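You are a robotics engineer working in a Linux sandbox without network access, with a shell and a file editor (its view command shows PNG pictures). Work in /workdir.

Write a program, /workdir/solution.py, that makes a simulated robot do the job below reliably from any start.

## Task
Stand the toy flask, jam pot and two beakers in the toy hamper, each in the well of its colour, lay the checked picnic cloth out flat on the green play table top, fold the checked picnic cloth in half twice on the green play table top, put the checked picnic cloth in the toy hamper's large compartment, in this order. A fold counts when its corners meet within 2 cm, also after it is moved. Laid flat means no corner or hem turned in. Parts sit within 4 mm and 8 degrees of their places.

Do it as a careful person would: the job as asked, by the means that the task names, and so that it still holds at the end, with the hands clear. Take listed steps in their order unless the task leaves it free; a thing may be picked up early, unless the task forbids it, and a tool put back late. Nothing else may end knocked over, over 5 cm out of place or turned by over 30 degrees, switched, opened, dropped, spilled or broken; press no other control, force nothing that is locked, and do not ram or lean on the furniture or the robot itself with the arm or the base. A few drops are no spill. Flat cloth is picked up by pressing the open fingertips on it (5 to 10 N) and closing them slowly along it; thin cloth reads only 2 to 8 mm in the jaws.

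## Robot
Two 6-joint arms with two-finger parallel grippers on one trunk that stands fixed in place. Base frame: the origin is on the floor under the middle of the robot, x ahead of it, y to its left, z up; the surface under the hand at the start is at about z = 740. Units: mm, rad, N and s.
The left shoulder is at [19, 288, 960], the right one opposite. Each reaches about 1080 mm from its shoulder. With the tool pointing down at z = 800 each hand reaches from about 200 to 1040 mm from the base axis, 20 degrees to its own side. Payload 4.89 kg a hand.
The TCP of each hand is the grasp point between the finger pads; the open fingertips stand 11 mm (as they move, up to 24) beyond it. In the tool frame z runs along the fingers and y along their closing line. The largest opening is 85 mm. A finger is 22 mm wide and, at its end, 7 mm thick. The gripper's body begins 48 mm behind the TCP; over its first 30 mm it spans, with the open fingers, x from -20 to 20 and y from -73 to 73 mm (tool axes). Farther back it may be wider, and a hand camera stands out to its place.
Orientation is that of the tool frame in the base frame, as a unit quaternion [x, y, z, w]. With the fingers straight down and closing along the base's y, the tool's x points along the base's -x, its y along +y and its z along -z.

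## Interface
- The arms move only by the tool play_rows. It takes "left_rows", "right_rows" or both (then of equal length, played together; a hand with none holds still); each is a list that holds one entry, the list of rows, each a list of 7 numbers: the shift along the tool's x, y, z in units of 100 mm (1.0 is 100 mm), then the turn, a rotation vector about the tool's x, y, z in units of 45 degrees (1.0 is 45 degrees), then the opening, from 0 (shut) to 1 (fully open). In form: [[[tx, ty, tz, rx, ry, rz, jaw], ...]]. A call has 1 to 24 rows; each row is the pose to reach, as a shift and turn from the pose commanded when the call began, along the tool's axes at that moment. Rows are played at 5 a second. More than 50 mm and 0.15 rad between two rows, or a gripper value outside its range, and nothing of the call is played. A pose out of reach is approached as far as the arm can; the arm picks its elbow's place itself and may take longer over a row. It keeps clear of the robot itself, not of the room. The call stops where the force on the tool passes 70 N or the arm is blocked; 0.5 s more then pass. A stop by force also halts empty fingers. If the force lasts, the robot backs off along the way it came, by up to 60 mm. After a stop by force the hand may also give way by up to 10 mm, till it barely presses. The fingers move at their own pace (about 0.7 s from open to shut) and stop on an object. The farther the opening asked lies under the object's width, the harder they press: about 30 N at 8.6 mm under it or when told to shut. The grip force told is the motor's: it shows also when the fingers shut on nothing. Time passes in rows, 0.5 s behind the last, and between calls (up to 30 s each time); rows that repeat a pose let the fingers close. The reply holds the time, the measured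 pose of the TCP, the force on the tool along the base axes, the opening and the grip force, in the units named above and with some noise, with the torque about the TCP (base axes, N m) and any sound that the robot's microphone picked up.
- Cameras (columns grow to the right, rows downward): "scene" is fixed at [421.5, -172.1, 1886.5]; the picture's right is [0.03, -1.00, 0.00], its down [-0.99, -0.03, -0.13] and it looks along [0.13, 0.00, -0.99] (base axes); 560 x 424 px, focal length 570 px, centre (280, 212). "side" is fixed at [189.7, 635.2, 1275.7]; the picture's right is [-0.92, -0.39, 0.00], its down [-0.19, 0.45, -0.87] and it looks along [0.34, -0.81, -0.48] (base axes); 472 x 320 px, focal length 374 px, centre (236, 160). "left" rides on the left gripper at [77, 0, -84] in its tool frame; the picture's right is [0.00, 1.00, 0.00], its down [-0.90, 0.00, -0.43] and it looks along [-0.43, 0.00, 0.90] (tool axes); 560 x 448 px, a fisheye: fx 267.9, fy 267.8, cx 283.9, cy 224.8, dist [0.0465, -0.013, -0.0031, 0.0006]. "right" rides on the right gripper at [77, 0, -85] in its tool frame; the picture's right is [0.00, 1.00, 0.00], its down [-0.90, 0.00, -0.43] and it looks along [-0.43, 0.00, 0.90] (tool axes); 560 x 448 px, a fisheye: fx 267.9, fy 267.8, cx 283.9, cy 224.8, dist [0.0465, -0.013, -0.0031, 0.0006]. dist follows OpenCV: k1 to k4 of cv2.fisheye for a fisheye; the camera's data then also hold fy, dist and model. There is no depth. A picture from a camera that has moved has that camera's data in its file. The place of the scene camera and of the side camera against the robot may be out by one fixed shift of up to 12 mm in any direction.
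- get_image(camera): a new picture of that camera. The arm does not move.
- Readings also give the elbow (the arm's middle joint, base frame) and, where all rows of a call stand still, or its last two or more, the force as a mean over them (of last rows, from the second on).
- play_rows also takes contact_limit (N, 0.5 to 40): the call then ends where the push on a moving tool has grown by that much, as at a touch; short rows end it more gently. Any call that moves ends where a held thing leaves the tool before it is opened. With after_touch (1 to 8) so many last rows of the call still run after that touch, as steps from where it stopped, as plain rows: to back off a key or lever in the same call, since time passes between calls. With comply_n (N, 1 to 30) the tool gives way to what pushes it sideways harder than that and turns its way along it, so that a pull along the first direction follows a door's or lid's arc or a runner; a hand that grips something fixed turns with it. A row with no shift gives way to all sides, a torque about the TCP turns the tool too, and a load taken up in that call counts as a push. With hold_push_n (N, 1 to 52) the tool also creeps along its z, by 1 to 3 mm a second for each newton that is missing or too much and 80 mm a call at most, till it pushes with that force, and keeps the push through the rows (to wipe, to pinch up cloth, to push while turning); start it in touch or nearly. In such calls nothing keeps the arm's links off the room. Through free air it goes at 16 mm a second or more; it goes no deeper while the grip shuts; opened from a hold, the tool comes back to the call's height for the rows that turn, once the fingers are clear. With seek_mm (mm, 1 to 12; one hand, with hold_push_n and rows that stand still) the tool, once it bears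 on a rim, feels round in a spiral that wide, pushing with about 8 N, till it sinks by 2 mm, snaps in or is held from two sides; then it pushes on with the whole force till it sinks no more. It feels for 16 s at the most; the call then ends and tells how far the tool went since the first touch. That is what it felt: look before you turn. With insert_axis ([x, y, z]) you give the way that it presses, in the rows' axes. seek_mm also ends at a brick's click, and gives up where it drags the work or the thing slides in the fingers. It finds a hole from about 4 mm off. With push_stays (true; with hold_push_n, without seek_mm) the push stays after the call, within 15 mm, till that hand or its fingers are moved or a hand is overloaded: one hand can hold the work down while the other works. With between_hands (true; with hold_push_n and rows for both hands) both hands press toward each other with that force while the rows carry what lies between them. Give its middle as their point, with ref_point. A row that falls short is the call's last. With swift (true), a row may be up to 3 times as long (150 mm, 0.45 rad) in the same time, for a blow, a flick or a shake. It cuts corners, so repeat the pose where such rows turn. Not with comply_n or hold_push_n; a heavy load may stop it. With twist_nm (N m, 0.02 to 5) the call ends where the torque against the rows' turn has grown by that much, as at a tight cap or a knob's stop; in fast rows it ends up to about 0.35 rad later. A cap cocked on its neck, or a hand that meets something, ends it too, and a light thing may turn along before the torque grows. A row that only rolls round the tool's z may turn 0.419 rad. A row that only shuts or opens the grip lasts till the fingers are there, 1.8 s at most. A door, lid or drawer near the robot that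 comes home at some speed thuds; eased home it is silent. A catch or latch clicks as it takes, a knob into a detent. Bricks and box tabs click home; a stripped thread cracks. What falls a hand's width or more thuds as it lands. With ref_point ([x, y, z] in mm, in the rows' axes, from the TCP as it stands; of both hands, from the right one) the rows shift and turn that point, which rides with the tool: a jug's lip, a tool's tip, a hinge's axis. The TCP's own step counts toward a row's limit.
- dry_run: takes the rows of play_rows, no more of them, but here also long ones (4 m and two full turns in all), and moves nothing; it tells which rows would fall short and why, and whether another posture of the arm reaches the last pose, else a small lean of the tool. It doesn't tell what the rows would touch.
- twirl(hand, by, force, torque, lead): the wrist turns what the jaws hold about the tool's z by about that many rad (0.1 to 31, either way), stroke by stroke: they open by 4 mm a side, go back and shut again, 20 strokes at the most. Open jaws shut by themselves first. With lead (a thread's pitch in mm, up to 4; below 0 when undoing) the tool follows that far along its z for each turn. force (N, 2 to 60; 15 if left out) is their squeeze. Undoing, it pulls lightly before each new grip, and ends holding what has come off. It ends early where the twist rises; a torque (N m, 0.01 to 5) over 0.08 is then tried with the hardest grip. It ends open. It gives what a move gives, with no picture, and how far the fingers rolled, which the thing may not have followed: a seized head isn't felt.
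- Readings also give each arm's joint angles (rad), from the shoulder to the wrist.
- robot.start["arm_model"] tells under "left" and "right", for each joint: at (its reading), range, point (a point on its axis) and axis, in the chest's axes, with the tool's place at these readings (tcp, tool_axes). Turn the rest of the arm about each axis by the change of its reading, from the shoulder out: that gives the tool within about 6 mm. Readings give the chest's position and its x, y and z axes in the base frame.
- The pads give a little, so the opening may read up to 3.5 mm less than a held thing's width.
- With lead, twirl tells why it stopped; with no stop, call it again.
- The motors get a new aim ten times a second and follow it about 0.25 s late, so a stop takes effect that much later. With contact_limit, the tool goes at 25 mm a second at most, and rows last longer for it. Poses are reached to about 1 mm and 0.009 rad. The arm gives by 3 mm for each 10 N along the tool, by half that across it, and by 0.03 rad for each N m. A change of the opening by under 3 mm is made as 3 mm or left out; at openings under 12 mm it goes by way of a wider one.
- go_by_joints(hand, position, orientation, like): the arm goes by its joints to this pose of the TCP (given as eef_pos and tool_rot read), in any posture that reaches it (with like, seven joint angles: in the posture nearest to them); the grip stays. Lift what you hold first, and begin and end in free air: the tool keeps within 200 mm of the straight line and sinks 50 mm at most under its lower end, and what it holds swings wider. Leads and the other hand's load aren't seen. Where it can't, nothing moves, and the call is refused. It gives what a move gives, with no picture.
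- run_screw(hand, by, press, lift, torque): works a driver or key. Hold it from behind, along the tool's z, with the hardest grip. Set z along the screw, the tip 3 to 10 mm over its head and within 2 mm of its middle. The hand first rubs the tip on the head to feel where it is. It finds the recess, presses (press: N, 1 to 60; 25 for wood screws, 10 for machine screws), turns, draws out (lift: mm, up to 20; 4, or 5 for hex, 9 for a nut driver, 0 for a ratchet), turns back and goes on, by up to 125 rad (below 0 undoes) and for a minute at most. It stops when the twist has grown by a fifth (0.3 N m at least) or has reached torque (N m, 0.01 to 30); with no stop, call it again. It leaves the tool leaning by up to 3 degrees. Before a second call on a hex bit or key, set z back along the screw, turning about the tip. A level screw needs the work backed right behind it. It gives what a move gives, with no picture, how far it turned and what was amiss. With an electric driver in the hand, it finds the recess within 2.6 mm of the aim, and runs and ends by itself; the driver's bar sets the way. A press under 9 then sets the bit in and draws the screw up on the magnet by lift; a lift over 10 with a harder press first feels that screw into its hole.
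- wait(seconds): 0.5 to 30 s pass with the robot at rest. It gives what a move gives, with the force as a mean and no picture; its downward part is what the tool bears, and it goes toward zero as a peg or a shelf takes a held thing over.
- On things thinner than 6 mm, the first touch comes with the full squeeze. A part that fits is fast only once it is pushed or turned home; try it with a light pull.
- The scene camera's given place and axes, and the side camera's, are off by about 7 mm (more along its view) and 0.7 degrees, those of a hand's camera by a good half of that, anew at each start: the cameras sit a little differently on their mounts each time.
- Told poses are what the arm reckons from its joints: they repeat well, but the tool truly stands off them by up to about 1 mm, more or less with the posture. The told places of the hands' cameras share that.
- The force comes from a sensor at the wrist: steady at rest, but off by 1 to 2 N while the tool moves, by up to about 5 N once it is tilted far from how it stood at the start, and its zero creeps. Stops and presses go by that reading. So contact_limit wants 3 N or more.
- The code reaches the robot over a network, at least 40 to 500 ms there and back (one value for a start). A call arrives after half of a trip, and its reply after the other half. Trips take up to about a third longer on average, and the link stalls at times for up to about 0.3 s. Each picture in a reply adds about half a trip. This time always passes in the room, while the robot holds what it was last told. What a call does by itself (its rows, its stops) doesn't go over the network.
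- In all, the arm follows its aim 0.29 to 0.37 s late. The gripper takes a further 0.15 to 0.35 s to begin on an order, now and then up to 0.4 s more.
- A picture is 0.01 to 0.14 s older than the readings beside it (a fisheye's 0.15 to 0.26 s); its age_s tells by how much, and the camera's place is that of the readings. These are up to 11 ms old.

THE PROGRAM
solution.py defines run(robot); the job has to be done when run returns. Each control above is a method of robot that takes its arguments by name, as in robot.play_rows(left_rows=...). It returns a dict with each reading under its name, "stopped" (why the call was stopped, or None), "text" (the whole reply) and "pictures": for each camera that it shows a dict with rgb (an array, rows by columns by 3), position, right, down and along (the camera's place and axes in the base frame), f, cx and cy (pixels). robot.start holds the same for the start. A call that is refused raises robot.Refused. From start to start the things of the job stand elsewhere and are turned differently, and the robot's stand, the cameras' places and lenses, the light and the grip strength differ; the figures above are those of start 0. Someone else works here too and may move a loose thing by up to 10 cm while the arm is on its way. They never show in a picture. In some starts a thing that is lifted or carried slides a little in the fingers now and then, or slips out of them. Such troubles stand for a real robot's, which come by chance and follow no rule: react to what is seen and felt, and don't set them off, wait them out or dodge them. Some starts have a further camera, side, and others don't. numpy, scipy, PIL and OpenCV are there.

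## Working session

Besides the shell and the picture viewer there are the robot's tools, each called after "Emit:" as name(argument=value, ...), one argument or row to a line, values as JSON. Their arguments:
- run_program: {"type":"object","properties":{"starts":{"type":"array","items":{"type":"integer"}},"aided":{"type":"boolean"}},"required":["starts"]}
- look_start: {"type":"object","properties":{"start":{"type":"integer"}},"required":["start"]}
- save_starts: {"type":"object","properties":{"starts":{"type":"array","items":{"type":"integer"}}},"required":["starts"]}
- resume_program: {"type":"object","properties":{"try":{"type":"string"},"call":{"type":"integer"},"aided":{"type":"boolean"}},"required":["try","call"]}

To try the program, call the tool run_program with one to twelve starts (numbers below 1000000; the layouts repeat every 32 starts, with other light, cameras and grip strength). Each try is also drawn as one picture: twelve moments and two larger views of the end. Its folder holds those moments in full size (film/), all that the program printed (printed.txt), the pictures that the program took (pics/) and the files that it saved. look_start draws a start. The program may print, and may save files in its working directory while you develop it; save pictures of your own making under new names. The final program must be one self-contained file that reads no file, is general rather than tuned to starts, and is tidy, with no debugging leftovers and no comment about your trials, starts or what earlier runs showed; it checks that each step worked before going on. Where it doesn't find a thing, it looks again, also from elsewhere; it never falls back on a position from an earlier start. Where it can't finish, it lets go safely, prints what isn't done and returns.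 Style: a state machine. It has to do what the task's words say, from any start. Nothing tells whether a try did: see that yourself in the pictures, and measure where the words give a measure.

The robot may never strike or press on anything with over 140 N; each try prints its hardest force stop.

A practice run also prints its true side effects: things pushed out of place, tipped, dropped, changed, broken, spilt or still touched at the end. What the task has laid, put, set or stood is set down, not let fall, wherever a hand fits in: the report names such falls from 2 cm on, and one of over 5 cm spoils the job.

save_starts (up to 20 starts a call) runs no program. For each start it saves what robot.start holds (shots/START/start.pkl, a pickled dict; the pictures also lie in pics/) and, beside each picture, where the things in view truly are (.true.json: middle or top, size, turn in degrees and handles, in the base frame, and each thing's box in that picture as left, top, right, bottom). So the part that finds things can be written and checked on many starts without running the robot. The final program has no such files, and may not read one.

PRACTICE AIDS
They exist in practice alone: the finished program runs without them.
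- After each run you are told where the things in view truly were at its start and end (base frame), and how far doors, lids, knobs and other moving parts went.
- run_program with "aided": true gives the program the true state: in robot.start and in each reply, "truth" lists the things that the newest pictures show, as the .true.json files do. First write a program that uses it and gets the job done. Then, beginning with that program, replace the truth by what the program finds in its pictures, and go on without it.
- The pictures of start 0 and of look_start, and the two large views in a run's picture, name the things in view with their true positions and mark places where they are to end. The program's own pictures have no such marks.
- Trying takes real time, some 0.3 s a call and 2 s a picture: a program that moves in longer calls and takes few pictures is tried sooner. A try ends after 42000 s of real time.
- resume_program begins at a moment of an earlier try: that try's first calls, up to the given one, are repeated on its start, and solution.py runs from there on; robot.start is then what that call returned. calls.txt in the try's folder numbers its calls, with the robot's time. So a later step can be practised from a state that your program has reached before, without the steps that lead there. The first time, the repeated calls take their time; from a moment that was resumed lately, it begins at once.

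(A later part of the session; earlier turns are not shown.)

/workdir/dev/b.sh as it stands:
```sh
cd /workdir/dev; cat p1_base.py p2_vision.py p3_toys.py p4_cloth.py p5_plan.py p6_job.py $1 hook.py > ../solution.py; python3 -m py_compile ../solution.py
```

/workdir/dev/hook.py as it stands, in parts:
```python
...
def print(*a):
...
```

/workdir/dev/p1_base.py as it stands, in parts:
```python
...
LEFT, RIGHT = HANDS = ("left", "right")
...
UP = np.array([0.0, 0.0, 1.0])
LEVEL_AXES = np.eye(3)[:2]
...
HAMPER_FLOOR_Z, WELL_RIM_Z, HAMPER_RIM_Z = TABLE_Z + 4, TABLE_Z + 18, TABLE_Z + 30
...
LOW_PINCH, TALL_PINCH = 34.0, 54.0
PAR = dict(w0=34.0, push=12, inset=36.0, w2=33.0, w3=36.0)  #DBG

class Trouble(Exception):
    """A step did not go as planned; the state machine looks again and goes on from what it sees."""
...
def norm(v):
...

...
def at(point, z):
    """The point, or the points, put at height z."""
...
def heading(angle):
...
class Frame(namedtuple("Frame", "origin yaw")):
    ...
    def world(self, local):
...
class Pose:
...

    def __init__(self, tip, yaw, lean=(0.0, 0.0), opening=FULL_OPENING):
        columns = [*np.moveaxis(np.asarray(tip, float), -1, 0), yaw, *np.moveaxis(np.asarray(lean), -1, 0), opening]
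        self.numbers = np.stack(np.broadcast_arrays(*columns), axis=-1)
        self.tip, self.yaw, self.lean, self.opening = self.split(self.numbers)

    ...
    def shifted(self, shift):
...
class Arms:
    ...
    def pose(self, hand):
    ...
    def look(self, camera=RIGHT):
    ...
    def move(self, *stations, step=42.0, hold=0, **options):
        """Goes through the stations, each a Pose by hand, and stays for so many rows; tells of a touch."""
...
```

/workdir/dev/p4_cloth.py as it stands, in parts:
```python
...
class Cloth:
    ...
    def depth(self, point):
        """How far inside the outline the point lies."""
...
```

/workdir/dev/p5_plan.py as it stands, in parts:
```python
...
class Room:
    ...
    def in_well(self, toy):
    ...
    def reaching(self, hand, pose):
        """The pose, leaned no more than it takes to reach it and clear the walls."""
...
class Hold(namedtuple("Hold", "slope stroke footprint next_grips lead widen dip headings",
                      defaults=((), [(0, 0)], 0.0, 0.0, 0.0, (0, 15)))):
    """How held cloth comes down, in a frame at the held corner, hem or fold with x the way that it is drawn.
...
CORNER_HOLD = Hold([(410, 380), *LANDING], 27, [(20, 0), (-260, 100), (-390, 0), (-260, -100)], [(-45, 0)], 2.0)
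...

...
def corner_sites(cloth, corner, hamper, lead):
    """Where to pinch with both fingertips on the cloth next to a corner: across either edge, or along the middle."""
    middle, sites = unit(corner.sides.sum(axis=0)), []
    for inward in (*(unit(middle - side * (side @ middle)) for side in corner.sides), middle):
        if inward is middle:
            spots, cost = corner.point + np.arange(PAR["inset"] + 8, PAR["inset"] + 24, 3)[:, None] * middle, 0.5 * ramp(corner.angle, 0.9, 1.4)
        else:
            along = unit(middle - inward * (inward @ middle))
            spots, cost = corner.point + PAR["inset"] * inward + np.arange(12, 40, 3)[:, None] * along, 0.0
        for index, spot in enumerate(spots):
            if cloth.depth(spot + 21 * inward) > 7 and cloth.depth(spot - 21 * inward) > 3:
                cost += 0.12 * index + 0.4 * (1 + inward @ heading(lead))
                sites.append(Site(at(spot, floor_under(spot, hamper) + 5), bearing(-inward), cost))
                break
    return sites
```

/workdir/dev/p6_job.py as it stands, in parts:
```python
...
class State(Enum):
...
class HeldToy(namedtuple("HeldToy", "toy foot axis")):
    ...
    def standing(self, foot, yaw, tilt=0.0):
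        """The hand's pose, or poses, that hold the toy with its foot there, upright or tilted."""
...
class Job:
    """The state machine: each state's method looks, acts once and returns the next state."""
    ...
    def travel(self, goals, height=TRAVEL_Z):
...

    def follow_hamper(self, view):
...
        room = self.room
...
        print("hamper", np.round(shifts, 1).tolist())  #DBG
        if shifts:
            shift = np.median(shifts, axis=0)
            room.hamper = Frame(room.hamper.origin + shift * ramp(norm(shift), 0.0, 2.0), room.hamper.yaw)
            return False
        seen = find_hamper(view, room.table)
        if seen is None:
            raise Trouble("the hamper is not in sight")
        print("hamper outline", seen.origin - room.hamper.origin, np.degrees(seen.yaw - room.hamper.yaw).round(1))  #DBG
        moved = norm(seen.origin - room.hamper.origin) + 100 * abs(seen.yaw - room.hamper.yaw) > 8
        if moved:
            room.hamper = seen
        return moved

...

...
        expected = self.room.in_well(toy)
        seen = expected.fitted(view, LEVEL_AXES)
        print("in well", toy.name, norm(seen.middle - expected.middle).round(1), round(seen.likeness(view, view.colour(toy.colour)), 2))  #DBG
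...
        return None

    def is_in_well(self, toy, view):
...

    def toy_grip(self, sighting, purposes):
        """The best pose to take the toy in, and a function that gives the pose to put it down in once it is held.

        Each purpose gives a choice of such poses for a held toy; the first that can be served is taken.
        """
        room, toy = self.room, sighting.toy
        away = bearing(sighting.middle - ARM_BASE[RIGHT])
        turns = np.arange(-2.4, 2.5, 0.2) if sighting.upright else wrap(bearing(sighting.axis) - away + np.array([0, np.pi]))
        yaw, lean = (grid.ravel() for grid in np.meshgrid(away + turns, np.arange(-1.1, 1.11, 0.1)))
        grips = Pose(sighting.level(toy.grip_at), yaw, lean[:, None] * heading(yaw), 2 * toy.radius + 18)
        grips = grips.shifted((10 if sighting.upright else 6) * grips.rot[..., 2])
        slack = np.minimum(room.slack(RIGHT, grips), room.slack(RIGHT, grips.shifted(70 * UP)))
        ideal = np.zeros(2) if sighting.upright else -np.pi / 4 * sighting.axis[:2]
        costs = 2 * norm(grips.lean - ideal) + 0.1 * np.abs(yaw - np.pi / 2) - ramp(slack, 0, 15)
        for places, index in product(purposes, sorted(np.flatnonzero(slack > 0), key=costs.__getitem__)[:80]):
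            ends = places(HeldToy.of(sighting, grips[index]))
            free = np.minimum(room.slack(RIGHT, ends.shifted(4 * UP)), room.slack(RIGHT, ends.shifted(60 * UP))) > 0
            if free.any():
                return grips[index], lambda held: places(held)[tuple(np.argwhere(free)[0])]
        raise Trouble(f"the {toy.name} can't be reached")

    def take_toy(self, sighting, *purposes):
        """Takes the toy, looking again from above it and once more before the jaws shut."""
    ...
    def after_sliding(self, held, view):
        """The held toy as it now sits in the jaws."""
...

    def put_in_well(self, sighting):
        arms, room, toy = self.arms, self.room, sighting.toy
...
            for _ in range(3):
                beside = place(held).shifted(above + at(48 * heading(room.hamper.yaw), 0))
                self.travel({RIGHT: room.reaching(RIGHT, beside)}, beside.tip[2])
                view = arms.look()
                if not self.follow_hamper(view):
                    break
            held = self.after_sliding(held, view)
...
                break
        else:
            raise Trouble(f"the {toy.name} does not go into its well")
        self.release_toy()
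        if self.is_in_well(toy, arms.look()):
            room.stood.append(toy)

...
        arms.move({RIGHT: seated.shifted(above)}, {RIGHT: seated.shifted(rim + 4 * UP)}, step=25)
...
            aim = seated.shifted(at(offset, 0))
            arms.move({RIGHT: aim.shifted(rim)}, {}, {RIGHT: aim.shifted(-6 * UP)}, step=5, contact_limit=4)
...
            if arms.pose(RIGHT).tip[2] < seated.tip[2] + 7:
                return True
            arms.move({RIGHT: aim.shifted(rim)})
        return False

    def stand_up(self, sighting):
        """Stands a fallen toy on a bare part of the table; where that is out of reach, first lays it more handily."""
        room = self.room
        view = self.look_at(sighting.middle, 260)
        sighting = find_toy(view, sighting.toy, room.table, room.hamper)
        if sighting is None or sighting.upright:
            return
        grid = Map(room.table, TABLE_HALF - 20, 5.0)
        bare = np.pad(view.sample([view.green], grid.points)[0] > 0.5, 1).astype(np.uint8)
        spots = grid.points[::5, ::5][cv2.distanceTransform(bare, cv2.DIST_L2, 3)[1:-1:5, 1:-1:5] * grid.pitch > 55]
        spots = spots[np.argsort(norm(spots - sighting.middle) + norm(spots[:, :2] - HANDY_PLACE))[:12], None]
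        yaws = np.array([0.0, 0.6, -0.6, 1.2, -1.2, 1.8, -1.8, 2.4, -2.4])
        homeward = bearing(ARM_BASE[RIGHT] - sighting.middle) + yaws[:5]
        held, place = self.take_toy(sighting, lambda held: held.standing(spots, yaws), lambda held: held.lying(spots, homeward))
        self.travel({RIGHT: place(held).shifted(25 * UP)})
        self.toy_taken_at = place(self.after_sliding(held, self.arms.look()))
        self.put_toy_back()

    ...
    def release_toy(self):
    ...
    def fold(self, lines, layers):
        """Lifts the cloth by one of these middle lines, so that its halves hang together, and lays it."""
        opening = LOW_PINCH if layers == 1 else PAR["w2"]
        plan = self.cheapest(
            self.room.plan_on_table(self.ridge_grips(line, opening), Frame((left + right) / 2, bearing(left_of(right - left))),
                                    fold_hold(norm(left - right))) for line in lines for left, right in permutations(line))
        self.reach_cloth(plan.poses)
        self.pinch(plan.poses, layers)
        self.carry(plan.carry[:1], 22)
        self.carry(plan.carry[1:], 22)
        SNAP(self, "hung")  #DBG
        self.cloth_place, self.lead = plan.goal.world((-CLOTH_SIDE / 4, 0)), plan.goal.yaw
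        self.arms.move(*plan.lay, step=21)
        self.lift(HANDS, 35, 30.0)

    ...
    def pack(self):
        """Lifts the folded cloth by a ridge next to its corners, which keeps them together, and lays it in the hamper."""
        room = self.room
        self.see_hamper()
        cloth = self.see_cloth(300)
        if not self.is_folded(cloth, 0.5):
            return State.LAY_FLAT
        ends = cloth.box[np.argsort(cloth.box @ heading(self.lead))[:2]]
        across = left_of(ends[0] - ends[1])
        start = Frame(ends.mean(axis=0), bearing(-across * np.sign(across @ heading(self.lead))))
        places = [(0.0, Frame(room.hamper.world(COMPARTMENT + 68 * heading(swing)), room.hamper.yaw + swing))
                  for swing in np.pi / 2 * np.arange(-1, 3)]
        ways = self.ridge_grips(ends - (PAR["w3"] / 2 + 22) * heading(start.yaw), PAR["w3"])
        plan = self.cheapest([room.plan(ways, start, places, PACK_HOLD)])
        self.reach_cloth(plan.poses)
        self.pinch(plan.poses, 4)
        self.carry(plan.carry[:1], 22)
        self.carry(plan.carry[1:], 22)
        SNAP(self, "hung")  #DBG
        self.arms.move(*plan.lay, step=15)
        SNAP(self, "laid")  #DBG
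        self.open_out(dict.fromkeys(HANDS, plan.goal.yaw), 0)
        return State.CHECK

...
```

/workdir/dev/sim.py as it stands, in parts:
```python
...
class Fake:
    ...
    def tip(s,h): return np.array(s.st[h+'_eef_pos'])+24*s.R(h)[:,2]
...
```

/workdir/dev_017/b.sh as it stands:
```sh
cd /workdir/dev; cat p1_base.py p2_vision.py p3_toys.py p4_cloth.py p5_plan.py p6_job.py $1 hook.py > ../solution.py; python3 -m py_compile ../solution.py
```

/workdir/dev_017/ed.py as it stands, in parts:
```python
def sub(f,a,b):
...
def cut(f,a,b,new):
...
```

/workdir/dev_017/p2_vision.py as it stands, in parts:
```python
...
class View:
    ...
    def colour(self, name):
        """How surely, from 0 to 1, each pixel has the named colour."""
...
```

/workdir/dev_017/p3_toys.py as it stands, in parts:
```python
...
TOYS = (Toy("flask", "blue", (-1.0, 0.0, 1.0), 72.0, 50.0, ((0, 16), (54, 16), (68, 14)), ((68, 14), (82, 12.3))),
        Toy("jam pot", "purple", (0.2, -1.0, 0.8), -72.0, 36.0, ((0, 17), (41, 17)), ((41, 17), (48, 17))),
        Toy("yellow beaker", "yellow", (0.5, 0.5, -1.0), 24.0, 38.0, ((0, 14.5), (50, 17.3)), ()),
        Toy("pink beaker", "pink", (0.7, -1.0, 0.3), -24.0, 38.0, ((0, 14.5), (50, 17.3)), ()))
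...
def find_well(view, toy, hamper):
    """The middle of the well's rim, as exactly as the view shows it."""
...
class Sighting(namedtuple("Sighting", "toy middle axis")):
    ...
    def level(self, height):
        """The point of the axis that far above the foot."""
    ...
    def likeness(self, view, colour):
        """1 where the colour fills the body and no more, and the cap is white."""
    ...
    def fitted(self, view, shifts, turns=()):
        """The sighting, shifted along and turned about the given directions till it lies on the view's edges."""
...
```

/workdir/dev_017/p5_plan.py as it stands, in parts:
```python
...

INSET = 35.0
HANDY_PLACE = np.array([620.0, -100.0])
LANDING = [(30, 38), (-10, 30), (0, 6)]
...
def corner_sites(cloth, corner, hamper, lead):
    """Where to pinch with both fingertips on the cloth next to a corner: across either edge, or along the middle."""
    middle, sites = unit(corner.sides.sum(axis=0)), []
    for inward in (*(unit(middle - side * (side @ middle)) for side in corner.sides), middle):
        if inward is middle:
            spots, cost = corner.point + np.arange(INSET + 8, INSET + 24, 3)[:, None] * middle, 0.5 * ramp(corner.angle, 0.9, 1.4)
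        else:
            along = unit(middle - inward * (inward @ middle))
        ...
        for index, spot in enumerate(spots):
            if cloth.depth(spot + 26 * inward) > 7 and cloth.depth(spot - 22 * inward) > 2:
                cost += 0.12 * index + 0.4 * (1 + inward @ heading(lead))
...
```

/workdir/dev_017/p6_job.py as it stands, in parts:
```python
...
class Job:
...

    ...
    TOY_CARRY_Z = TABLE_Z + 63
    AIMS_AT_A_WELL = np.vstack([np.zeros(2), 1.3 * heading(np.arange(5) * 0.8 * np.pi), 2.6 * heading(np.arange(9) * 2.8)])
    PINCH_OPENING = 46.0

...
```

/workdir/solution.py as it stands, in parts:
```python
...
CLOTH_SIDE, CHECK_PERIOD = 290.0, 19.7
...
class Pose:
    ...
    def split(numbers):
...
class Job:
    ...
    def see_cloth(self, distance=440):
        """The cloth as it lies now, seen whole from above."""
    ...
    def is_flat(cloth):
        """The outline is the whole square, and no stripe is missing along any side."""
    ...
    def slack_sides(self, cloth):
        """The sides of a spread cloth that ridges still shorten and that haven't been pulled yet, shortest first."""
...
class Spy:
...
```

```bash
cd /workdir/dev && python3 - <<'EOF'
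from ed import *
cut('p6_job.py','    def follow_hamper','        print("hamper", np','''    def follow_hamper(self, view):
        """Takes over the hamper's place from its wells, else from its outline; tells whether it was moved far."""
        room = self.room
        wells = {toy: find_well(view, toy, room.hamper) for toy in TOYS if toy not in room.stood}
        if all(found is None for found in wells.values()):
            wells = {toy: self.seat_of(toy, view) for toy in room.stood}
        shifts = [found[:2] - room.hamper.world(toy.well) for toy, found in wells.items() if found is not None]
''')
cut('p6_job.py','    def is_in_well','    def toy_grip','''    def seat_of(self, toy, view):
        """The toy's middle, if the view shows it standing in its well; else None."""
        expected = self.room.in_well(toy)
        seen = expected.fitted(view, LEVEL_AXES)
        print("in well", toy.name, norm(seen.middle - expected.middle).round(1), round(seen.likeness(view, view.colour(toy.colour)), 2))  #DBG
        if norm(seen.middle - expected.middle) < 5 and seen.likeness(view, view.colour(toy.colour)) > 0.6:
            return seen.middle
        return None

    def is_in_well(self, toy, view):
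        return self.seat_of(toy, view) is not None

''')
cut('p6_job.py','    def put_in_well','    def stand_up','''    def put_in_well(self, sighting):
        arms, room, toy = self.arms, self.room, sighting.toy
        turns = np.array([1.57, 1.3, 1.85, -1.57])
        held, place = self.take_toy(sighting, lambda held: held.standing(room.in_well(toy).level(0), room.hamper.yaw + turns))
        above = (self.TOY_CARRY_Z - HAMPER_FLOOR_Z) * UP
        for reach in (1.3, 2.6, 2.0):
            for _ in range(3):
                beside = place(held).shifted(above + at(48 * heading(room.hamper.yaw), 0))
                self.travel({RIGHT: room.reaching(RIGHT, beside)}, beside.tip[2])
                view = arms.look()
                if not self.follow_hamper(view):
                    break
            held = self.after_sliding(held, view)
            if self.feel_for_well(place(held), above, reach):
                break
        else:
            raise Trouble(f"the {toy.name} does not go into its well")
        self.release_toy()
        if self.is_in_well(toy, arms.look()):
            room.stood.append(toy)

    def feel_for_well(self, seated, above, reach):
        """Lowers the toy gently, on the spot and then that far round it, till it sinks past the well's rim."""
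        arms, rim = self.arms, (WELL_RIM_Z + 5 - HAMPER_FLOOR_Z) * UP
        arms.move({RIGHT: seated.shifted(above)}, {RIGHT: seated.shifted(rim + 4 * UP)}, step=25)
        for offset in (np.zeros(2), *reach * heading(np.arange(5) * 0.8 * np.pi + reach)):
            aim = seated.shifted(at(offset, 0))
            arms.move({RIGHT: aim.shifted(rim)}, {}, {RIGHT: aim.shifted(-6 * UP)}, step=5, contact_limit=4)
            print("set", arms.pose(RIGHT).tip - seated.tip)  #DBG
            if arms.pose(RIGHT).tip[2] < seated.tip[2] + 7:
                return True
            arms.move({RIGHT: aim.shifted(rim)})
        return False

''')
cut('p6_job.py','    AIMS_AT_A_WELL','\n    def __init__','')
sub('p5_plan.py','INSET = 35.0\n','')
s=open('p5_plan.py').read().replace('INSET','PAR["inset"]').replace('cloth.depth(spot + 26 * inward) > 7 and cloth.depth(spot - 22 * inward) > 2','cloth.depth(spot + 21 * inward) > 7 and cloth.depth(spot - 21 * inward) > 3'); open('p5_plan.py','w').write(s)
sub('p1_base.py','PAR = dict(w0=34.0, push=12)','PAR = dict(w0=34.0, push=12, inset=36.0, w2=33.0, w3=36.0)')
sub('p6_job.py','LOW_PINCH if layers == 1 else TALL_PINCH','LOW_PINCH if layers == 1 else PAR["w2"]')
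sub('p6_job.py','ends - (TALL_PINCH / 2 + 18) * heading(start.yaw), TALL_PINCH)','ends - (PAR["w3"] / 2 + 22) * heading(start.yaw), PAR["w3"])')
sub('p5_plan.py','PACK_HOLD = Hold([(96, 135), (96, 80), (68, 62), (30, 36), (0, 8)], 0)','PACK_HOLD = Hold([(100, 145), (100, 88), (70, 66), (30, 36), (0, 8)], 0)')
EOF
sh b.sh; (python3 sim.py 24 2 0 14 3 16 12 > /tmp/o1 2>&1 & python3 sim.py 9 5 1 20 4 15 31 > /tmp/o2 2>&1; wait); cat /tmp/o1 /tmp/o2 | cut -c1-330
```

```text
24 [ 500 -117] kite as flat half quarter packed 416s cpu42 [-1.  5.] costs 0.9@150 2.7@0 3.0@0 0.7@0 1.8@0 0.2@179 []
2 [500  83] kite as flat half quarter packed 380s cpu35 [ 1. 13.] costs 0.5@135 0.7@0 2.3@-75 0.3@0 1.0@0 0.2@179 []
0 [600  83] kite as flat half quarter packed 374s cpu33 [ 1. 17.] costs 0.7@150 0.7@0 2.3@-90 0.3@0 1.3@0 0.2@180 []
14 [ 650 -167] kite as flat half quarter kite as flat half quarter kite as flat half quarter kite as flat half quarter kite as flat half quarter 1463s cpu129 [ 1. 10.] costs 1.2@119 4.2@0 4.9@-180 2.3@0 2.5@0 0.9@135 2.7@0 4.3@-180 2.3@0 2.5@0 0.9@135 2.7@0 4.3@-180 2.3@0 2.5@0 0.9@135 2.7@0 4.9@-180 2.3@0 2.5@0 0.9@135 2.7@0 4.
3 [650  33] kite as flat half quarter packed 374s cpu39 [ 1. 18.] costs 0.6@119 0.8@0 2.5@-90 0.4@0 1.4@0 0.2@180 []
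16 [650  83] kite as flat half quarter packed 381s cpu43 [ 1. 26.] costs 0.7@135 0.7@0 0.8@0 0.3@0 1.0@0 0.2@180 []
12 [700 -17] kite as flat half quarter packed 382s cpu32 [ 1. 17.] costs 0.7@119 1.6@0 3.1@-180 0.5@0 1.5@0 0.2@179 []
9 [700  83] kite as flat half quarter packed 382s cpu34 [ 1. 26.] costs 0.7@119 0.7@0 2.3@-90 0.3@0 1.1@0 0.2@179 []
5 [750 -17] kite as flat half quarter packed 380s cpu40 [ 1. 16.] costs 1.0@119 1.9@0 3.8@-180 0.9@0 1.6@0 0.2@180 []
1 [750  33] kite as flat half quarter packed 382s cpu29 [ 1. 17.] costs 0.8@119 1.5@0 3.0@-90 0.4@0 1.4@0 0.2@179 []
20 [750  83] kite as flat half quarter packed 375s cpu36 [ 1. 18.] costs 0.6@119 1.3@0 2.7@-90 0.3@0 1.3@0 0.2@179 []
4 [800  83] kite as flat half quarter packed 382s cpu34 [ 1. 12.] costs 0.7@119 1.7@0 3.4@-90 0.4@0 1.4@0 0.2@179 []
15 [850  33] kite as flat half quarter kite as flat half quarter kite as flat half quarter kite as flat half quarter kite as flat half quarter 1493s cpu222 [1. 5.] costs 1.0@105 2.8@0 5.2@-105 5.2@-105 5.3@75 0.7@119 3.3@0 5.2@-105 5.4@-105 5.3@75 0.7@119 3.4@0 5.2@-105 5.2@-105 5.3@75 0.7@119 3.4@0 4.9@-90 5.1@-105 4.5@0 0.7@11
31 [600 -17] kite as flat half quarter packed 398s cpu30 [1. 4.] costs 0.8@119 0.9@0 2.4@0 0.5@0 1.5@0 0.2@179 []
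```

```bash
cd /workdir/dev && cat > x5.py <<'EOF'

Job.MOST_VISITS.update({State.LAY_FLAT: 8, State.FOLD_ONCE: 1, State.FOLD_TWICE: 1, State.PACK: 1})
EOF
sh b.sh x5.py; (python3 sim.py -v 14 > /tmp/o1 2>&1 & python3 sim.py -v 15 > /tmp/o2 2>&1; wait); for f in /tmp/o1 /tmp/o2; do grep -E "SEE|plan|CHOSE|While" $f | cut -c1-150; done
```

```text
[60 p25 84s] SEE  share 0.22 True [125. 157. 158. 118.] unev 15.1
[60 p25 84s] CHOSE [('?', 89, 1.0)] d 0 merit 0.6 cost 1.2 swing 2.4 lead 119 out [45] of [('?', 1.0), ('?', 0.0), ('?', 0.0), ('?', 0.0), ('?', 0.0),
[75 p26 133s] SEE  share 0.44 True [385. 172. 385. 172.] unev 138.8
[75 p26 133s] CHOSE [('?', 33, 0.0), ('?', 123, 0.0)] d 304 merit 0.7 cost 4.2 swing -0.8 lead 0 out [-2, 71] of [('?', 0.0), ('?', 0.0), ('?', 0.0), 
[95 p27 196s] SEE  share 0.80 True [293. 293. 293. 293.] unev 115.4
[95 p27 196s] CHOSE [('?', 88, 1.0), ('?', 88, 1.0)] d 290 merit 1.8 cost 4.9 swing -0.4 lead -180 out [-1, 1] of [('?', 0.0), ('?', 1.0), ('?', 1.0),
[108 p28 238s] SEE  share 0.94 True [271. 291. 267. 292.] unev 2.3
[114 p30 259s] SEE  share 0.99 True [271. 292. 295. 292.] unev 2.0
[114 p30 259s] While trying to draw the cloth's sides taut: a side of the cloth is out of the hands' reach
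[117 p31 264s] SEE  share 0.99 True [270. 292. 295. 291.] unev 2.4
[117 p31 264s] CHOSE [('?', 86, 1.0), ('?', 88, 1.0)] d 294 merit 2.4 cost 2.3 swing -1.5 lead 0 out [0, 0] of [('?', 1.0), ('?', 1.0), ('?', 1.0), ('
[130 p33 307s] SEE  share 0.52 True [148. 291. 147. 291.] unev 2.3
[130 p33 307s] CHOSE [('?', 89, 1.0), ('?', 88, 1.0)] d 292 merit 2.4 cost 2.5 swing 0.0 lead 0 out [0, 0] of [('?', 1.0), ('?', 1.0), ('?', 1.0), ('?
[146 p35 358s] SEE  share 0.26 True [146. 148. 145. 147.] unev 2.7
[146 p35 358s] CHOSE [('?', 90, 1.0)] d 0 merit 0.7 cost 0.9 swing -0.0 lead 135 out [-44] of [('?', 1.0), ('?', 1.0), ('?', 1.0), ('?', 1.0)]
[162 p37 404s] SEE  share 0.44 True [382. 172. 382. 172.] unev 137.7
[162 p37 404s] CHOSE [('?', 30, 0.0), ('?', 124, 0.0)] d 302 merit 1.1 cost 2.7 swing -1.1 lead 0 out [-2, 71] of [('?', 0.0), ('?', 0.0), ('?', 0.0),
14 [ 650 -167] kite as flat half quarter kite as 468s cpu42 [ 1. 10.] costs 1.2@119 4.2@0 4.9@-180 2.3@0 2.5@0 0.9@135 2.7@0 ["[114 p30 259s] While tr
[60 p25 88s] SEE  share 0.22 True [158. 160. 117. 122.] unev 16.1
[60 p25 88s] CHOSE [('?', 88, 1.0)] d 0 merit 0.7 cost 1.0 swing 3.0 lead 105 out [-45] of [('?', 1.0), ('?', 0.0), ('?', 0.0), ('?', 0.0), ('?', 0.0)
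[76 p26 142s] SEE  share 0.44 True [384. 171. 384. 171.] unev 136.8
[76 p26 142s] CHOSE [('?', 30, 0.0), ('?', 120, 0.0)] d 303 merit 1.1 cost 2.8 swing -0.6 lead 0 out [-1, 72] of [('?', 0.0), ('?', 0.0), ('?', 0.0), 
[95 p27 199s] SEE  share 0.80 True [293. 293. 293. 293.] unev 115.0
[95 p27 199s] CHOSE [('?', 89, 1.0), ('?', 88, 1.0)] d 290 merit 1.7 cost 5.2 swing 0.9 lead -105 out [-1, 1] of [('?', 0.1), ('?', 1.0), ('?', 1.0), 
[108 p28 244s] SEE  share 0.94 True [291. 271. 290. 266.] unev 2.9
[114 p30 263s] SEE  share 0.98 True [291. 271. 291. 294.] unev 2.3
[114 p30 263s] While trying to draw the cloth's sides taut: a side of the cloth is out of the hands' reach
[117 p31 270s] SEE  share 0.99 True [291. 271. 291. 294.] unev 2.2
[117 p31 270s] CHOSE [('?', 88, 1.0), ('?', 87, 1.0)] d 294 merit 1.7 cost 5.2 swing 1.6 lead -105 out [2, 0] of [('?', 1.0), ('?', 1.0), ('?', 1.0), 
[131 p33 317s] SEE  share 0.51 True [291. 147. 291. 146.] unev 2.0
[131 p33 317s] CHOSE [('?', 89, 1.0), ('?', 91, 1.0)] d 290 merit 1.7 cost 5.3 swing -0.0 lead 75 out [-1, 0] of [('?', 1.0), ('?', 1.0), ('?', 1.0), 
[148 p35 371s] SEE  share 0.26 True [145. 147. 145. 147.] unev 1.8
[148 p35 371s] CHOSE [('?', 90, 1.0)] d 0 merit 0.7 cost 0.7 swing 0.0 lead 119 out [-44] of [('?', 1.0), ('?', 1.0), ('?', 1.0), ('?', 1.0)]
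[165 p37 421s] SEE  share 0.44 True [368. 176. 368. 176.] unev 135.6
[165 p37 421s] CHOSE [('?', 39, 0.0), ('?', 121, 0.0)] d 292 merit 0.9 cost 3.3 swing -0.8 lead 0 out [-1, 69] of [('?', 0.0), ('?', 0.0), ('?', 0.0),
15 [850  33] kite as flat half quarter kite as 478s cpu58 [1. 5.] costs 1.0@105 2.8@0 5.2@-105 5.2@-105 5.3@75 0.7@119 3.3@0 ["[114 p30 263s] While tr
```

```bash
cd /workdir/dev && grep -n "pinch2(" ../runs/012_start0/solution.py ../runs/013_start0/solution.py | cut -c1-160; cat > lim.py <<'EOF'

import os
def _init(self, robot, plain=Job.__init__):
    plain(self, robot); S = [0, 1, 2, 3, 4, 5, 8, 9, 12, 14, 20, 24]; n = os.getcwd().split("start")[-1]; i = S.index(int(n)) if n.isdigit() and int(n) in S else 0
    PAR.update(inset=(36.0, 45.0)[i % 2], w2=(33.0, 33.0, 54.0)[i % 3], push=(12, 7, 7)[i % 3], w3=(36.0, 54.0)[i // 2 % 2]); print("PAR", PAR)
Job.__init__ = _init
def _flat(self, plain=Job.lay_flat):
    if self.visits[State.FOLD_TWICE] or Spy.t > 400 and not (self.is_flat(self.see_cloth()) or self.slack_sides(self.see_cloth())): return State.DONE
    return plain(self)
Job.lay_flat = _flat
Job.is_folded = staticmethod(lambda cloth, parts: cloth.unevenness < 22 and np.abs(cloth.sides - CLOTH_SIDE * np.array(parts)).max() < 30)
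Job.MOST_VISITS.update({State.FOLD_ONCE: 3, State.FOLD_TWICE: 3, State.PACK: 3})
EOF
sh b.sh lim.py; python3 sim.py 0 | cut -c1-200; rm -rf ../dev_028; cp -r ../dev ../dev_028
```

```text
../runs/012_start0/solution.py:813:    def pinch2(s, poses, w, push=6, step=6):
../runs/012_start0/solution.py:815:        if any(s.arms.width(h) < .5 for h in poses) and w < 64: s.iron(list(poses), w); s.pinch2(poses, w + 8, 8)
../runs/012_start0/solution.py:837:    s.pinch2(g, 54); A.look(LEFT); s.see("pinched")
../runs/013_start0/solution.py:813:    def pinch2(s, poses, w, push=6, step=6):
../runs/013_start0/solution.py:815:        if any(s.arms.width(h) < .5 for h in poses) and w < 64: s.iron(list(poses), w); s.pinch2(poses, w + 8, 8)
../runs/013_start0/solution.py:838:    s.pinch2(g, 50, 9); A.look(LEFT); s.see("pinched")
0 [600  83] kite as flat half quarter packed 374s cpu42 [ 1. 17.] costs 0.7@150 0.7@0 2.3@-90 0.3@0 1.3@0 0.2@180 []
```

Emit:
run_program(
  starts=[0,1,2,3,4,5,8,9,12,14,20,24],
  aided=true,
)

```text
start 0: the program ran to its end; ended at 412 s after 169 calls; force stops 0; side effects: none; picture: runs/028_start0/film.png
truly, at the start (base frame, mm): toy flask middle [512.0, -102.0, 781.0], turned -81.0 degrees; toy beaker middle [659.0, -127.0, 765.0], turned -69.0 degrees; toy beaker middle [632.0, -62.0, 765.0], turned 62.0 degrees; toy jam pot middle [704.0, -64.0, 764.0], turned 19.0 degrees; checked picnic cloth middle [604.0, -351.0, 759.0], its own corners [[525.0, -363.0, 743.0], [530.0, -272.0, 741.0], [571.0, -286.0, 742.0], [663.0, -477.0, 743.0]], 23% lying open; green play table top top [675.0, -185.0, 740.0], turned 90.0 degrees; toy hamper's large compartment top [631.0, 83.0, 744.0], turned 90.0 degrees; toy hamper middle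 [600.0, 83.0, 755.0], turned -90.0 degrees
truly, at the end (base frame, mm): toy flask middle [502.0, 153.0, 785.0], turned -84.0 degrees; toy beaker middle [502.0, 106.0, 769.0], turned -73.0 degrees; toy beaker middle [502.0, 57.0, 769.0], turned 62.0 degrees; toy jam pot middle [502.0, 9.0, 768.0], turned 1.0 degrees; checked picnic cloth middle [616.0, -164.0, 744.0], its own corners [[751.0, -294.0, 741.0], [462.0, -277.0, 741.0], [506.0, -159.0, 741.0], [730.0, -64.0, 741.0]], 70% lying open; green play table top top [675.0, -185.0, 740.0], turned 90.0 degrees; toy hamper's large compartment top [631.0, 82.0, 744.0], turned 90.0 degrees; small yellow t-shirt middle [527.0, 570.0, 762.0], its own corners (two of the hem, then the upper outer ends) [[476.0, 547.0, 743.0], [531.0, 576.0, 742.0], [559.0, 508.0, 741.0], [483.0, 685.0, 741.0]], the middle of its top edge [572.0, 605.0, 742.0], 22% lying open

start 1: the program ran to its end; ended at 531 s after 181 calls; force stops 0; side effects: none; picture: runs/028_start1/film.png
truly, at the start (base frame, mm): toy flask middle [726.0, -188.0, 781.0], turned -13.0 degrees; toy beaker middle [792.0, -191.0, 765.0], turned -81.0 degrees; toy beaker middle [918.0, -211.0, 765.0], turned 153.0 degrees; toy jam pot middle [839.0, -129.0, 764.0], turned 139.0 degrees; checked picnic cloth middle [797.0, -394.0, 759.0], its own corners [[714.0, -389.0, 741.0], [720.0, -306.0, 741.0], [773.0, -361.0, 777.0], [864.0, -497.0, 741.0]], 26% lying open; green play table top top [825.0, -235.0, 740.0], turned 90.0 degrees; toy hamper's large compartment top [781.0, 33.0, 744.0], turned 90.0 degrees; toy hamper middle [750.0, 33.0, 755.0], turned -90.0 degrees
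truly, at the end (base frame, mm): toy flask middle [653.0, 105.0, 785.0], turned -45.0 degrees; toy beaker middle [653.0, 57.0, 769.0], turned -77.0 degrees; toy beaker middle [653.0, 9.0, 769.0], turned 149.0 degrees; toy jam pot middle [653.0, -39.0, 768.0], turned 140.0 degrees; checked picnic cloth middle [682.0, -217.0, 747.0], its own corners [[673.0, -88.0, 741.0], [639.0, -114.0, 750.0], [650.0, -205.0, 741.0], [560.0, -232.0, 742.0]], 39% lying open; green play table top top [825.0, -235.0, 740.0], turned 90.0 degrees; toy hamper's large compartment top [781.0, 33.0, 744.0], turned 90.0 degrees; small yellow t-shirt middle [676.0, 520.0, 762.0], its own corners (two of the hem, then the upper outer ends) [[626.0, 497.0, 743.0], [681.0, 526.0, 742.0], [709.0, 458.0, 741.0], [633.0, 635.0, 741.0]], the middle of its top edge [722.0, 555.0, 742.0], 22% lying open

start 2: the program ran to its end; ended at 419 s after 169 calls; force stops 0; side effects: none; picture: runs/028_start2/film.png
truly, at the start (base frame, mm): toy flask middle [683.0, -126.0, 781.0], turned 132.0 degrees; toy beaker middle [592.0, -89.0, 765.0], turned 163.0 degrees; toy beaker middle [381.0, -66.0, 765.0], turned 7.0 degrees; toy jam pot middle [479.0, -95.0, 764.0], turned 16.0 degrees; checked picnic cloth middle [496.0, -244.0, 761.0], its own corners [[431.0, -256.0, 741.0], [406.0, -186.0, 741.0], [459.0, -204.0, 774.0], [534.0, -340.0, 741.0]], 20% lying open; green play table top top [575.0, -185.0, 740.0], turned 90.0 degrees; toy hamper's large compartment top [531.0, 83.0, 744.0], turned 90.0 degrees; toy hamper middle [500.0, 83.0, 755.0], turned -90.0 degrees
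truly, at the end (base frame, mm): toy flask middle [403.0, 154.0, 785.0], turned 129.0 degrees; toy beaker middle [403.0, 107.0, 769.0], turned 165.0 degrees; toy beaker middle [403.0, 59.0, 769.0], turned 3.0 degrees; toy jam pot middle [403.0, 11.0, 768.0], turned 11.0 degrees; checked picnic cloth middle [600.0, -185.0, 742.0], its own corners [[469.0, -27.0, 743.0], [671.0, -58.0, 741.0], [693.0, -341.0, 741.0], [452.0, -321.0, 742.0]], 88% lying open; green play table top top [575.0, -185.0, 740.0], turned 90.0 degrees; toy hamper's large compartment top [532.0, 83.0, 744.0], turned 90.0 degrees; small yellow t-shirt middle [426.0, 570.0, 762.0], its own corners (two of the hem, then the upper outer ends) [[376.0, 547.0, 743.0], [431.0, 576.0, 742.0], [459.0, 508.0, 741.0], [383.0, 685.0, 741.0]], the middle of its top edge [472.0, 605.0, 742.0], 22% lying open; toy hamper middle [500.0, 83.0, 755.0], turned -90.0 degrees

start 3: the program ran to its end; ended at 459 s after 186 calls; force stops 0; side effects: none; picture: runs/028_start3/film.png
truly, at the start (base frame, mm): toy flask middle [626.0, -174.0, 781.0], turned 164.0 degrees; toy beaker middle [710.0, -153.0, 765.0], turned -79.0 degrees; toy beaker middle [575.0, -113.0, 765.0], turned -176.0 degrees; toy jam pot middle [821.0, -181.0, 764.0], turned 168.0 degrees; checked picnic cloth middle [565.0, -357.0, 761.0], its own corners [[498.0, -358.0, 741.0], [512.0, -273.0, 741.0], [529.0, -314.0, 751.0], [642.0, -467.0, 759.0]], 22% lying open; green play table top top [725.0, -235.0, 740.0], turned 90.0 degrees; toy hamper's large compartment top [681.0, 33.0, 744.0], turned 90.0 degrees; toy hamper middle [650.0, 33.0, 755.0], turned -90.0 degrees
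truly, at the end (base frame, mm): toy flask middle [553.0, 106.0, 785.0], turned 162.0 degrees; toy beaker middle [553.0, 57.0, 769.0], turned -81.0 degrees; toy beaker middle [553.0, 9.0, 769.0], turned -173.0 degrees; toy jam pot middle [552.0, -38.0, 768.0], turned 172.0 degrees; checked picnic cloth middle [647.0, -262.0, 742.0], its own corners [[503.0, -382.0, 741.0], [760.0, -403.0, 741.0], [767.0, -119.0, 741.0], [519.0, -132.0, 753.0]], 85% lying open; green play table top top [725.0, -235.0, 740.0], turned 90.0 degrees; toy hamper's large compartment top [681.0, 33.0, 744.0], turned 90.0 degrees; small yellow t-shirt middle [576.0, 520.0, 762.0], its own corners (two of the hem, then the upper outer ends) [[526.0, 497.0, 743.0], [581.0, 526.0, 742.0], [609.0, 458.0, 741.0], [533.0, 635.0, 741.0]], the middle of its top edge [622.0, 555.0, 742.0], 22% lying open

start 4: the program ran to its end; ended at 431 s after 169 calls; force stops 0; side effects: none; picture: runs/028_start4/film.png
truly, at the start (base frame, mm): toy flask middle [645.0, -123.0, 781.0], turned 75.0 degrees; toy beaker middle [862.0, -76.0, 765.0], turned -175.0 degrees; toy beaker middle [986.0, -96.0, 765.0], turned 81.0 degrees; toy jam pot middle [737.0, -74.0, 764.0], turned 153.0 degrees; checked picnic cloth middle [786.0, -278.0, 763.0], its own corners [[710.0, -275.0, 741.0], [727.0, -185.0, 741.0], [747.0, -226.0, 749.0], [875.0, -387.0, 748.0]], 23% lying open; green play table top top [875.0, -185.0, 740.0], turned 90.0 degrees; toy hamper's large compartment top [831.0, 83.0, 744.0], turned 90.0 degrees; toy hamper middle [800.0, 83.0, 755.0], turned -90.0 degrees
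truly, at the end (base frame, mm): toy flask middle [703.0, 154.0, 785.0], turned 69.0 degrees; toy beaker middle [703.0, 106.0, 769.0], turned -171.0 degrees; toy beaker middle [703.0, 59.0, 769.0], turned 124.0 degrees; toy jam pot middle [703.0, 11.0, 768.0], turned 158.0 degrees; checked picnic cloth middle [887.0, -225.0, 746.0], its own corners [[929.0, -22.0, 746.0], [747.0, -201.0, 741.0], [866.0, -413.0, 741.0], [850.0, -295.0, 741.0]], 47% lying open; green play table top top [875.0, -185.0, 740.0], turned 90.0 degrees; toy hamper's large compartment top [831.0, 83.0, 744.0], turned 90.0 degrees; small yellow t-shirt middle [727.0, 570.0, 762.0], its own corners (two of the hem, then the upper outer ends) [[676.0, 547.0, 743.0], [731.0, 576.0, 742.0], [759.0, 508.0, 741.0], [683.0, 685.0, 741.0]], the middle of its top edge [772.0, 605.0, 742.0], 22% lying open

start 5: the program ran to its end; ended at 457 s after 176 calls; force stops 0; side effects: none; picture: runs/028_start5/film.png
truly, at the start (base frame, mm): toy flask middle [610.0, -220.0, 781.0], turned 97.0 degrees; toy beaker middle [679.0, -183.0, 765.0], turned -143.0 degrees; toy beaker middle [774.0, -210.0, 765.0], turned -156.0 degrees; toy jam pot middle [841.0, -168.0, 764.0], turned -29.0 degrees; checked picnic cloth middle [818.0, -364.0, 762.0], its own corners [[751.0, -401.0, 741.0], [728.0, -313.0, 741.0], [784.0, -341.0, 744.0], [866.0, -443.0, 741.0]], 21% lying open; green play table top top [825.0, -285.0, 740.0], turned 90.0 degrees; toy hamper's large compartment top [782.0, -17.0, 744.0], turned 90.0 degrees; toy hamper middle [750.0, -17.0, 755.0], turned -90.0 degrees
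truly, at the end (base frame, mm): toy flask middle [652.0, 55.0, 785.0], turned 99.0 degrees; toy beaker middle [654.0, 7.0, 769.0], turned -142.0 degrees; toy beaker middle [654.0, -40.0, 769.0], turned -142.0 degrees; toy jam pot middle [653.0, -88.0, 768.0], turned -25.0 degrees; checked picnic cloth middle [765.0, -318.0, 744.0], its own corners [[569.0, -372.0, 740.0], [724.0, -131.0, 743.0], [902.0, -295.0, 741.0], [808.0, -449.0, 741.0]], 82% lying open; green play table top top [825.0, -285.0, 740.0], turned 90.0 degrees; toy hamper's large compartment top [782.0, -17.0, 744.0], turned 90.0 degrees; small yellow t-shirt middle [677.0, 470.0, 762.0], its own corners (two of the hem, then the upper outer ends) [[626.0, 447.0, 743.0], [681.0, 476.0, 742.0], [709.0, 408.0, 741.0], [633.0, 585.0, 741.0]], the middle of its top edge [722.0, 505.0, 742.0], 22% lying open

start 8: the program ran to its end; ended at 415 s after 164 calls; force stops 0; side effects: none; picture: runs/028_start8/film.png
truly, at the start (base frame, mm): toy flask middle [542.0, -133.0, 781.0], turned 133.0 degrees; toy beaker middle [696.0, -130.0, 765.0], turned -95.0 degrees; toy beaker middle [792.0, -92.0, 765.0], turned -42.0 degrees; toy jam pot middle [466.0, -136.0, 764.0], turned -172.0 degrees; checked picnic cloth middle [669.0, -260.0, 764.0], its own corners [[584.0, -264.0, 741.0], [601.0, -171.0, 741.0], [624.0, -217.0, 782.0], [763.0, -369.0, 743.0]], 22% lying open; green play table top top [675.0, -185.0, 740.0], turned 90.0 degrees; toy hamper's large compartment top [631.0, 83.0, 744.0], turned 90.0 degrees; toy hamper middle [600.0, 83.0, 755.0], turned -90.0 degrees
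truly, at the end (base frame, mm): toy flask middle [502.0, 156.0, 785.0], turned 135.0 degrees; toy beaker middle [503.0, 107.0, 769.0], turned -98.0 degrees; toy beaker middle [503.0, 59.0, 769.0], turned -45.0 degrees; toy jam pot middle [503.0, 11.0, 768.0], turned -175.0 degrees; checked picnic cloth middle [643.0, -186.0, 747.0], its own corners [[627.0, -193.0, 748.0], [481.0, -102.0, 751.0], [740.0, -195.0, 741.0], [794.0, -307.0, 749.0]], 61% lying open; green play table top top [675.0, -185.0, 740.0], turned 90.0 degrees; toy hamper's large compartment top [631.0, 83.0, 744.0], turned 90.0 degrees; small yellow t-shirt middle [526.0, 570.0, 762.0], its own corners (two of the hem, then the upper outer ends) [[476.0, 547.0, 743.0], [531.0, 576.0, 742.0], [559.0, 508.0, 741.0], [483.0, 685.0, 741.0]], the middle of its top edge [572.0, 605.0, 742.0], 22% lying open; toy hamper middle [600.0, 83.0, 755.0], turned -90.0 degrees

start 9: the program ran to its end; ended at 407 s after 163 calls; force stops 0; side effects: none; picture: runs/028_start9/film.png
truly, at the start (base frame, mm): toy flask middle [670.0, -88.0, 781.0], turned -102.0 degrees; toy beaker middle [586.0, -127.0, 765.0], turned -43.0 degrees; toy beaker middle [732.0, -94.0, 765.0], turned -129.0 degrees; toy jam pot middle [867.0, -138.0, 764.0], turned 53.0 degrees; checked picnic cloth middle [725.0, -345.0, 762.0], its own corners [[641.0, -361.0, 741.0], [627.0, -273.0, 741.0], [698.0, -295.0, 741.0], [808.0, -406.0, 741.0]], 25% lying open; green play table top top [775.0, -185.0, 740.0], turned 90.0 degrees; toy hamper's large compartment top [731.0, 83.0, 744.0], turned 90.0 degrees; toy hamper middle [700.0, 83.0, 755.0], turned -90.0 degrees
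truly, at the end (base frame, mm): toy flask middle [603.0, 154.0, 785.0], turned -144.0 degrees; toy beaker middle [602.0, 106.0, 769.0], turned -39.0 degrees; toy beaker middle [602.0, 59.0, 769.0], turned -134.0 degrees; toy jam pot middle [602.0, 11.0, 768.0], turned 55.0 degrees; checked picnic cloth middle [701.0, -217.0, 741.0], its own corners [[851.0, -80.0, 741.0], [823.0, -345.0, 741.0], [547.0, -353.0, 741.0], [576.0, -78.0, 750.0]], 97% lying open; green play table top top [775.0, -185.0, 740.0], turned 90.0 degrees; toy hamper's large compartment top [731.0, 83.0, 744.0], turned 90.0 degrees; small yellow t-shirt middle [627.0, 570.0, 762.0], its own corners (two of the hem, then the upper outer ends) [[576.0, 547.0, 743.0], [631.0, 576.0, 742.0], [659.0, 508.0, 741.0], [583.0, 685.0, 741.0]], the middle of its top edge [672.0, 605.0, 742.0], 22% lying open

start 12: the program ran to its end; ended at 402 s after 166 calls; force stops 0; side effects: none; picture: runs/028_start12/film.png
truly, at the start (base frame, mm): toy flask middle [558.0, -242.0, 781.0], turned 27.0 degrees; toy beaker middle [898.0, -214.0, 765.0], turned 152.0 degrees; toy beaker middle [836.0, -203.0, 765.0], turned -69.0 degrees; toy jam pot middle [698.0, -206.0, 764.0], turned -159.0 degrees; checked picnic cloth middle [706.0, -433.0, 760.0], its own corners [[630.0, -442.0, 741.0], [640.0, -353.0, 741.0], [670.0, -359.0, 742.0], [726.0, -537.0, 741.0]], 23% lying open; green play table top top [775.0, -285.0, 740.0], turned 90.0 degrees; toy hamper's large compartment top [732.0, -17.0, 744.0], turned 90.0 degrees; toy hamper middle [700.0, -17.0, 755.0], turned -90.0 degrees
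truly, at the end (base frame, mm): toy flask middle [603.0, 55.0, 785.0], turned 28.0 degrees; toy beaker middle [602.0, 6.0, 769.0], turned -168.0 degrees; toy beaker middle [602.0, -42.0, 769.0], turned -63.0 degrees; toy jam pot middle [603.0, -88.0, 768.0], turned -156.0 degrees; checked picnic cloth middle [663.0, -241.0, 744.0], its own corners [[597.0, -165.0, 742.0], [575.0, -186.0, 746.0], [582.0, -193.0, 744.0], [589.0, -189.0, 743.0]], 27% lying open; green play table top top [775.0, -285.0, 740.0], turned 90.0 degrees; toy hamper's large compartment top [731.0, -17.0, 744.0], turned 90.0 degrees; small yellow t-shirt middle [627.0, 470.0, 762.0], its own corners (two of the hem, then the upper outer ends) [[576.0, 447.0, 743.0], [631.0, 476.0, 742.0], [659.0, 408.0, 741.0], [583.0, 585.0, 741.0]], the middle of its top edge [672.0, 505.0, 742.0], 22% lying open

start 14: the program ran to its end; ended at 457 s after 189 calls; force stops 0; side effects: none; picture: runs/028_start14/film.png
truly, at the start (base frame, mm): toy flask middle [778.0, -351.0, 781.0], turned -124.0 degrees; toy beaker middle [708.0, -382.0, 765.0], turned 151.0 degrees; toy beaker middle [571.0, -341.0, 765.0], turned -112.0 degrees; toy jam pot middle [662.0, -319.0, 764.0], turned -85.0 degrees; checked picnic cloth middle [654.0, -569.0, 761.0], its own corners [[583.0, -607.0, 741.0], [551.0, -518.0, 741.0], [624.0, -523.0, 744.0], [755.0, -648.0, 743.0]], 27% lying open; green play table top top [725.0, -435.0, 740.0], turned 90.0 degrees; toy hamper's large compartment top [682.0, -167.0, 744.0], turned 90.0 degrees; toy hamper middle [650.0, -167.0, 755.0], turned -90.0 degrees
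truly, at the end (base frame, mm): toy flask middle [553.0, -95.0, 785.0], turned -119.0 degrees; toy beaker middle [553.0, -143.0, 769.0], turned 145.0 degrees; toy beaker middle [553.0, -191.0, 769.0], turned -113.0 degrees; toy jam pot middle [553.0, -239.0, 768.0], turned -85.0 degrees; checked picnic cloth middle [624.0, -417.0, 744.0], its own corners [[556.0, -293.0, 744.0], [727.0, -274.0, 748.0], [778.0, -552.0, 742.0], [499.0, -533.0, 741.0]], 78% lying open; green play table top top [725.0, -435.0, 740.0], turned 90.0 degrees; toy hamper's large compartment top [682.0, -167.0, 744.0], turned 90.0 degrees; small yellow t-shirt middle [577.0, 320.0, 762.0], its own corners (two of the hem, then the upper outer ends) [[526.0, 297.0, 743.0], [581.0, 326.0, 742.0], [609.0, 258.0, 741.0], [533.0, 435.0, 741.0]], the middle of its top edge [622.0, 355.0, 742.0], 22% lying open; toy hamper middle [650.0, -167.0, 755.0], turned -90.0 degrees; folded teal t-shirt middle [550.0, 726.0, 771.0], turned -89.0 degrees; folded purple t-shirt middle [560.0, 730.0, 750.0], turned -91.0 degrees

start 20: the program ran to its end; ended at 403 s after 165 calls; force stops 0; side effects: none; picture: runs/028_start20/film.png
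truly, at the start (base frame, mm): toy flask middle [853.0, -128.0, 781.0], turned -115.0 degrees; toy beaker middle [651.0, -120.0, 765.0], turned -17.0 degrees; toy beaker middle [762.0, -111.0, 765.0], turned -35.0 degrees; toy jam pot middle [933.0, -57.0, 764.0], turned -91.0 degrees; checked picnic cloth middle [688.0, -284.0, 764.0], its own corners [[614.0, -299.0, 741.0], [612.0, -212.0, 741.0], [645.0, -242.0, 747.0], [797.0, -363.0, 746.0]], 19% lying open; green play table top top [825.0, -185.0, 740.0], turned 90.0 degrees; toy hamper's large compartment top [781.0, 83.0, 744.0], turned 90.0 degrees; toy hamper middle [750.0, 83.0, 755.0], turned -90.0 degrees
truly, at the end (base frame, mm): toy flask middle [646.0, 136.0, 785.0], turned -112.0 degrees; toy beaker middle [649.0, 88.0, 769.0], turned -20.0 degrees; toy beaker middle [651.0, 40.0, 769.0], turned -34.0 degrees; toy jam pot middle [654.0, -8.0, 768.0], turned -93.0 degrees; checked picnic cloth middle [690.0, -148.0, 744.0], its own corners [[585.0, -140.0, 741.0], [586.0, -138.0, 745.0], [629.0, -65.0, 743.0], [630.0, -68.0, 741.0]], 30% lying open; green play table top top [825.0, -185.0, 740.0], turned 90.0 degrees; toy hamper's large compartment top [778.0, 72.0, 744.0], turned 94.0 degrees; small yellow t-shirt middle [677.0, 570.0, 762.0], its own corners (two of the hem, then the upper outer ends) [[626.0, 547.0, 743.0], [681.0, 576.0, 742.0], [709.0, 508.0, 741.0], [633.0, 685.0, 741.0]], the middle of its top edge [722.0, 605.0, 742.0], 22% lying open

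start 24: the program ran to its end; ended at 883 s after 435 calls; force stops 0; side effects: picnic cloth on the floor; picture: runs/028_start24/film.png
truly, at the start (base frame, mm): toy flask middle [355.0, -280.0, 781.0], turned -99.0 degrees; toy beaker middle [560.0, -306.0, 765.0], turned -76.0 degrees; toy beaker middle [471.0, -333.0, 765.0], turned -63.0 degrees; toy jam pot middle [665.0, -337.0, 764.0], turned 173.0 degrees; checked picnic cloth middle [465.0, -483.0, 762.0], its own corners [[388.0, -485.0, 741.0], [413.0, -385.0, 741.0], [447.0, -454.0, 755.0], [470.0, -566.0, 741.0]], 21% lying open; green play table top top [575.0, -385.0, 740.0], turned 90.0 degrees; toy hamper's large compartment top [532.0, -117.0, 744.0], turned 90.0 degrees; toy hamper middle [500.0, -117.0, 755.0], turned -90.0 degrees
truly, at the end (base frame, mm): toy flask middle [403.0, -45.0, 785.0], turned -104.0 degrees; toy beaker middle [403.0, -93.0, 769.0], turned -80.0 degrees; toy beaker middle [403.0, -141.0, 769.0], turned -65.0 degrees; toy jam pot middle [403.0, -189.0, 768.0], turned 173.0 degrees; checked picnic cloth middle [291.0, -233.0, 7.0], its own corners [[213.0, -103.0, 12.0], [128.0, -305.0, 1.0], [327.0, -220.0, 19.0], [470.0, -163.0, 1.0]], 58% lying open; green play table top top [575.0, -385.0, 740.0], turned 90.0 degrees; toy hamper's large compartment top [532.0, -117.0, 744.0], turned 90.0 degrees; small yellow t-shirt middle [427.0, 370.0, 762.0], its own corners (two of the hem, then the upper outer ends) [[376.0, 347.0, 743.0], [431.0, 376.0, 742.0], [459.0, 308.0, 741.0], [383.0, 485.0, 741.0]], the middle of its top edge [472.0, 405.0, 742.0], 22% lying open; toy hamper middle [500.0, -117.0, 755.0], turned -90.0 degrees; folded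 teal t-shirt middle [400.0, 775.0, 771.0], turned -89.0 degrees; folded purple t-shirt middle [410.0, 780.0, 750.0], turned -91.0 degrees
```

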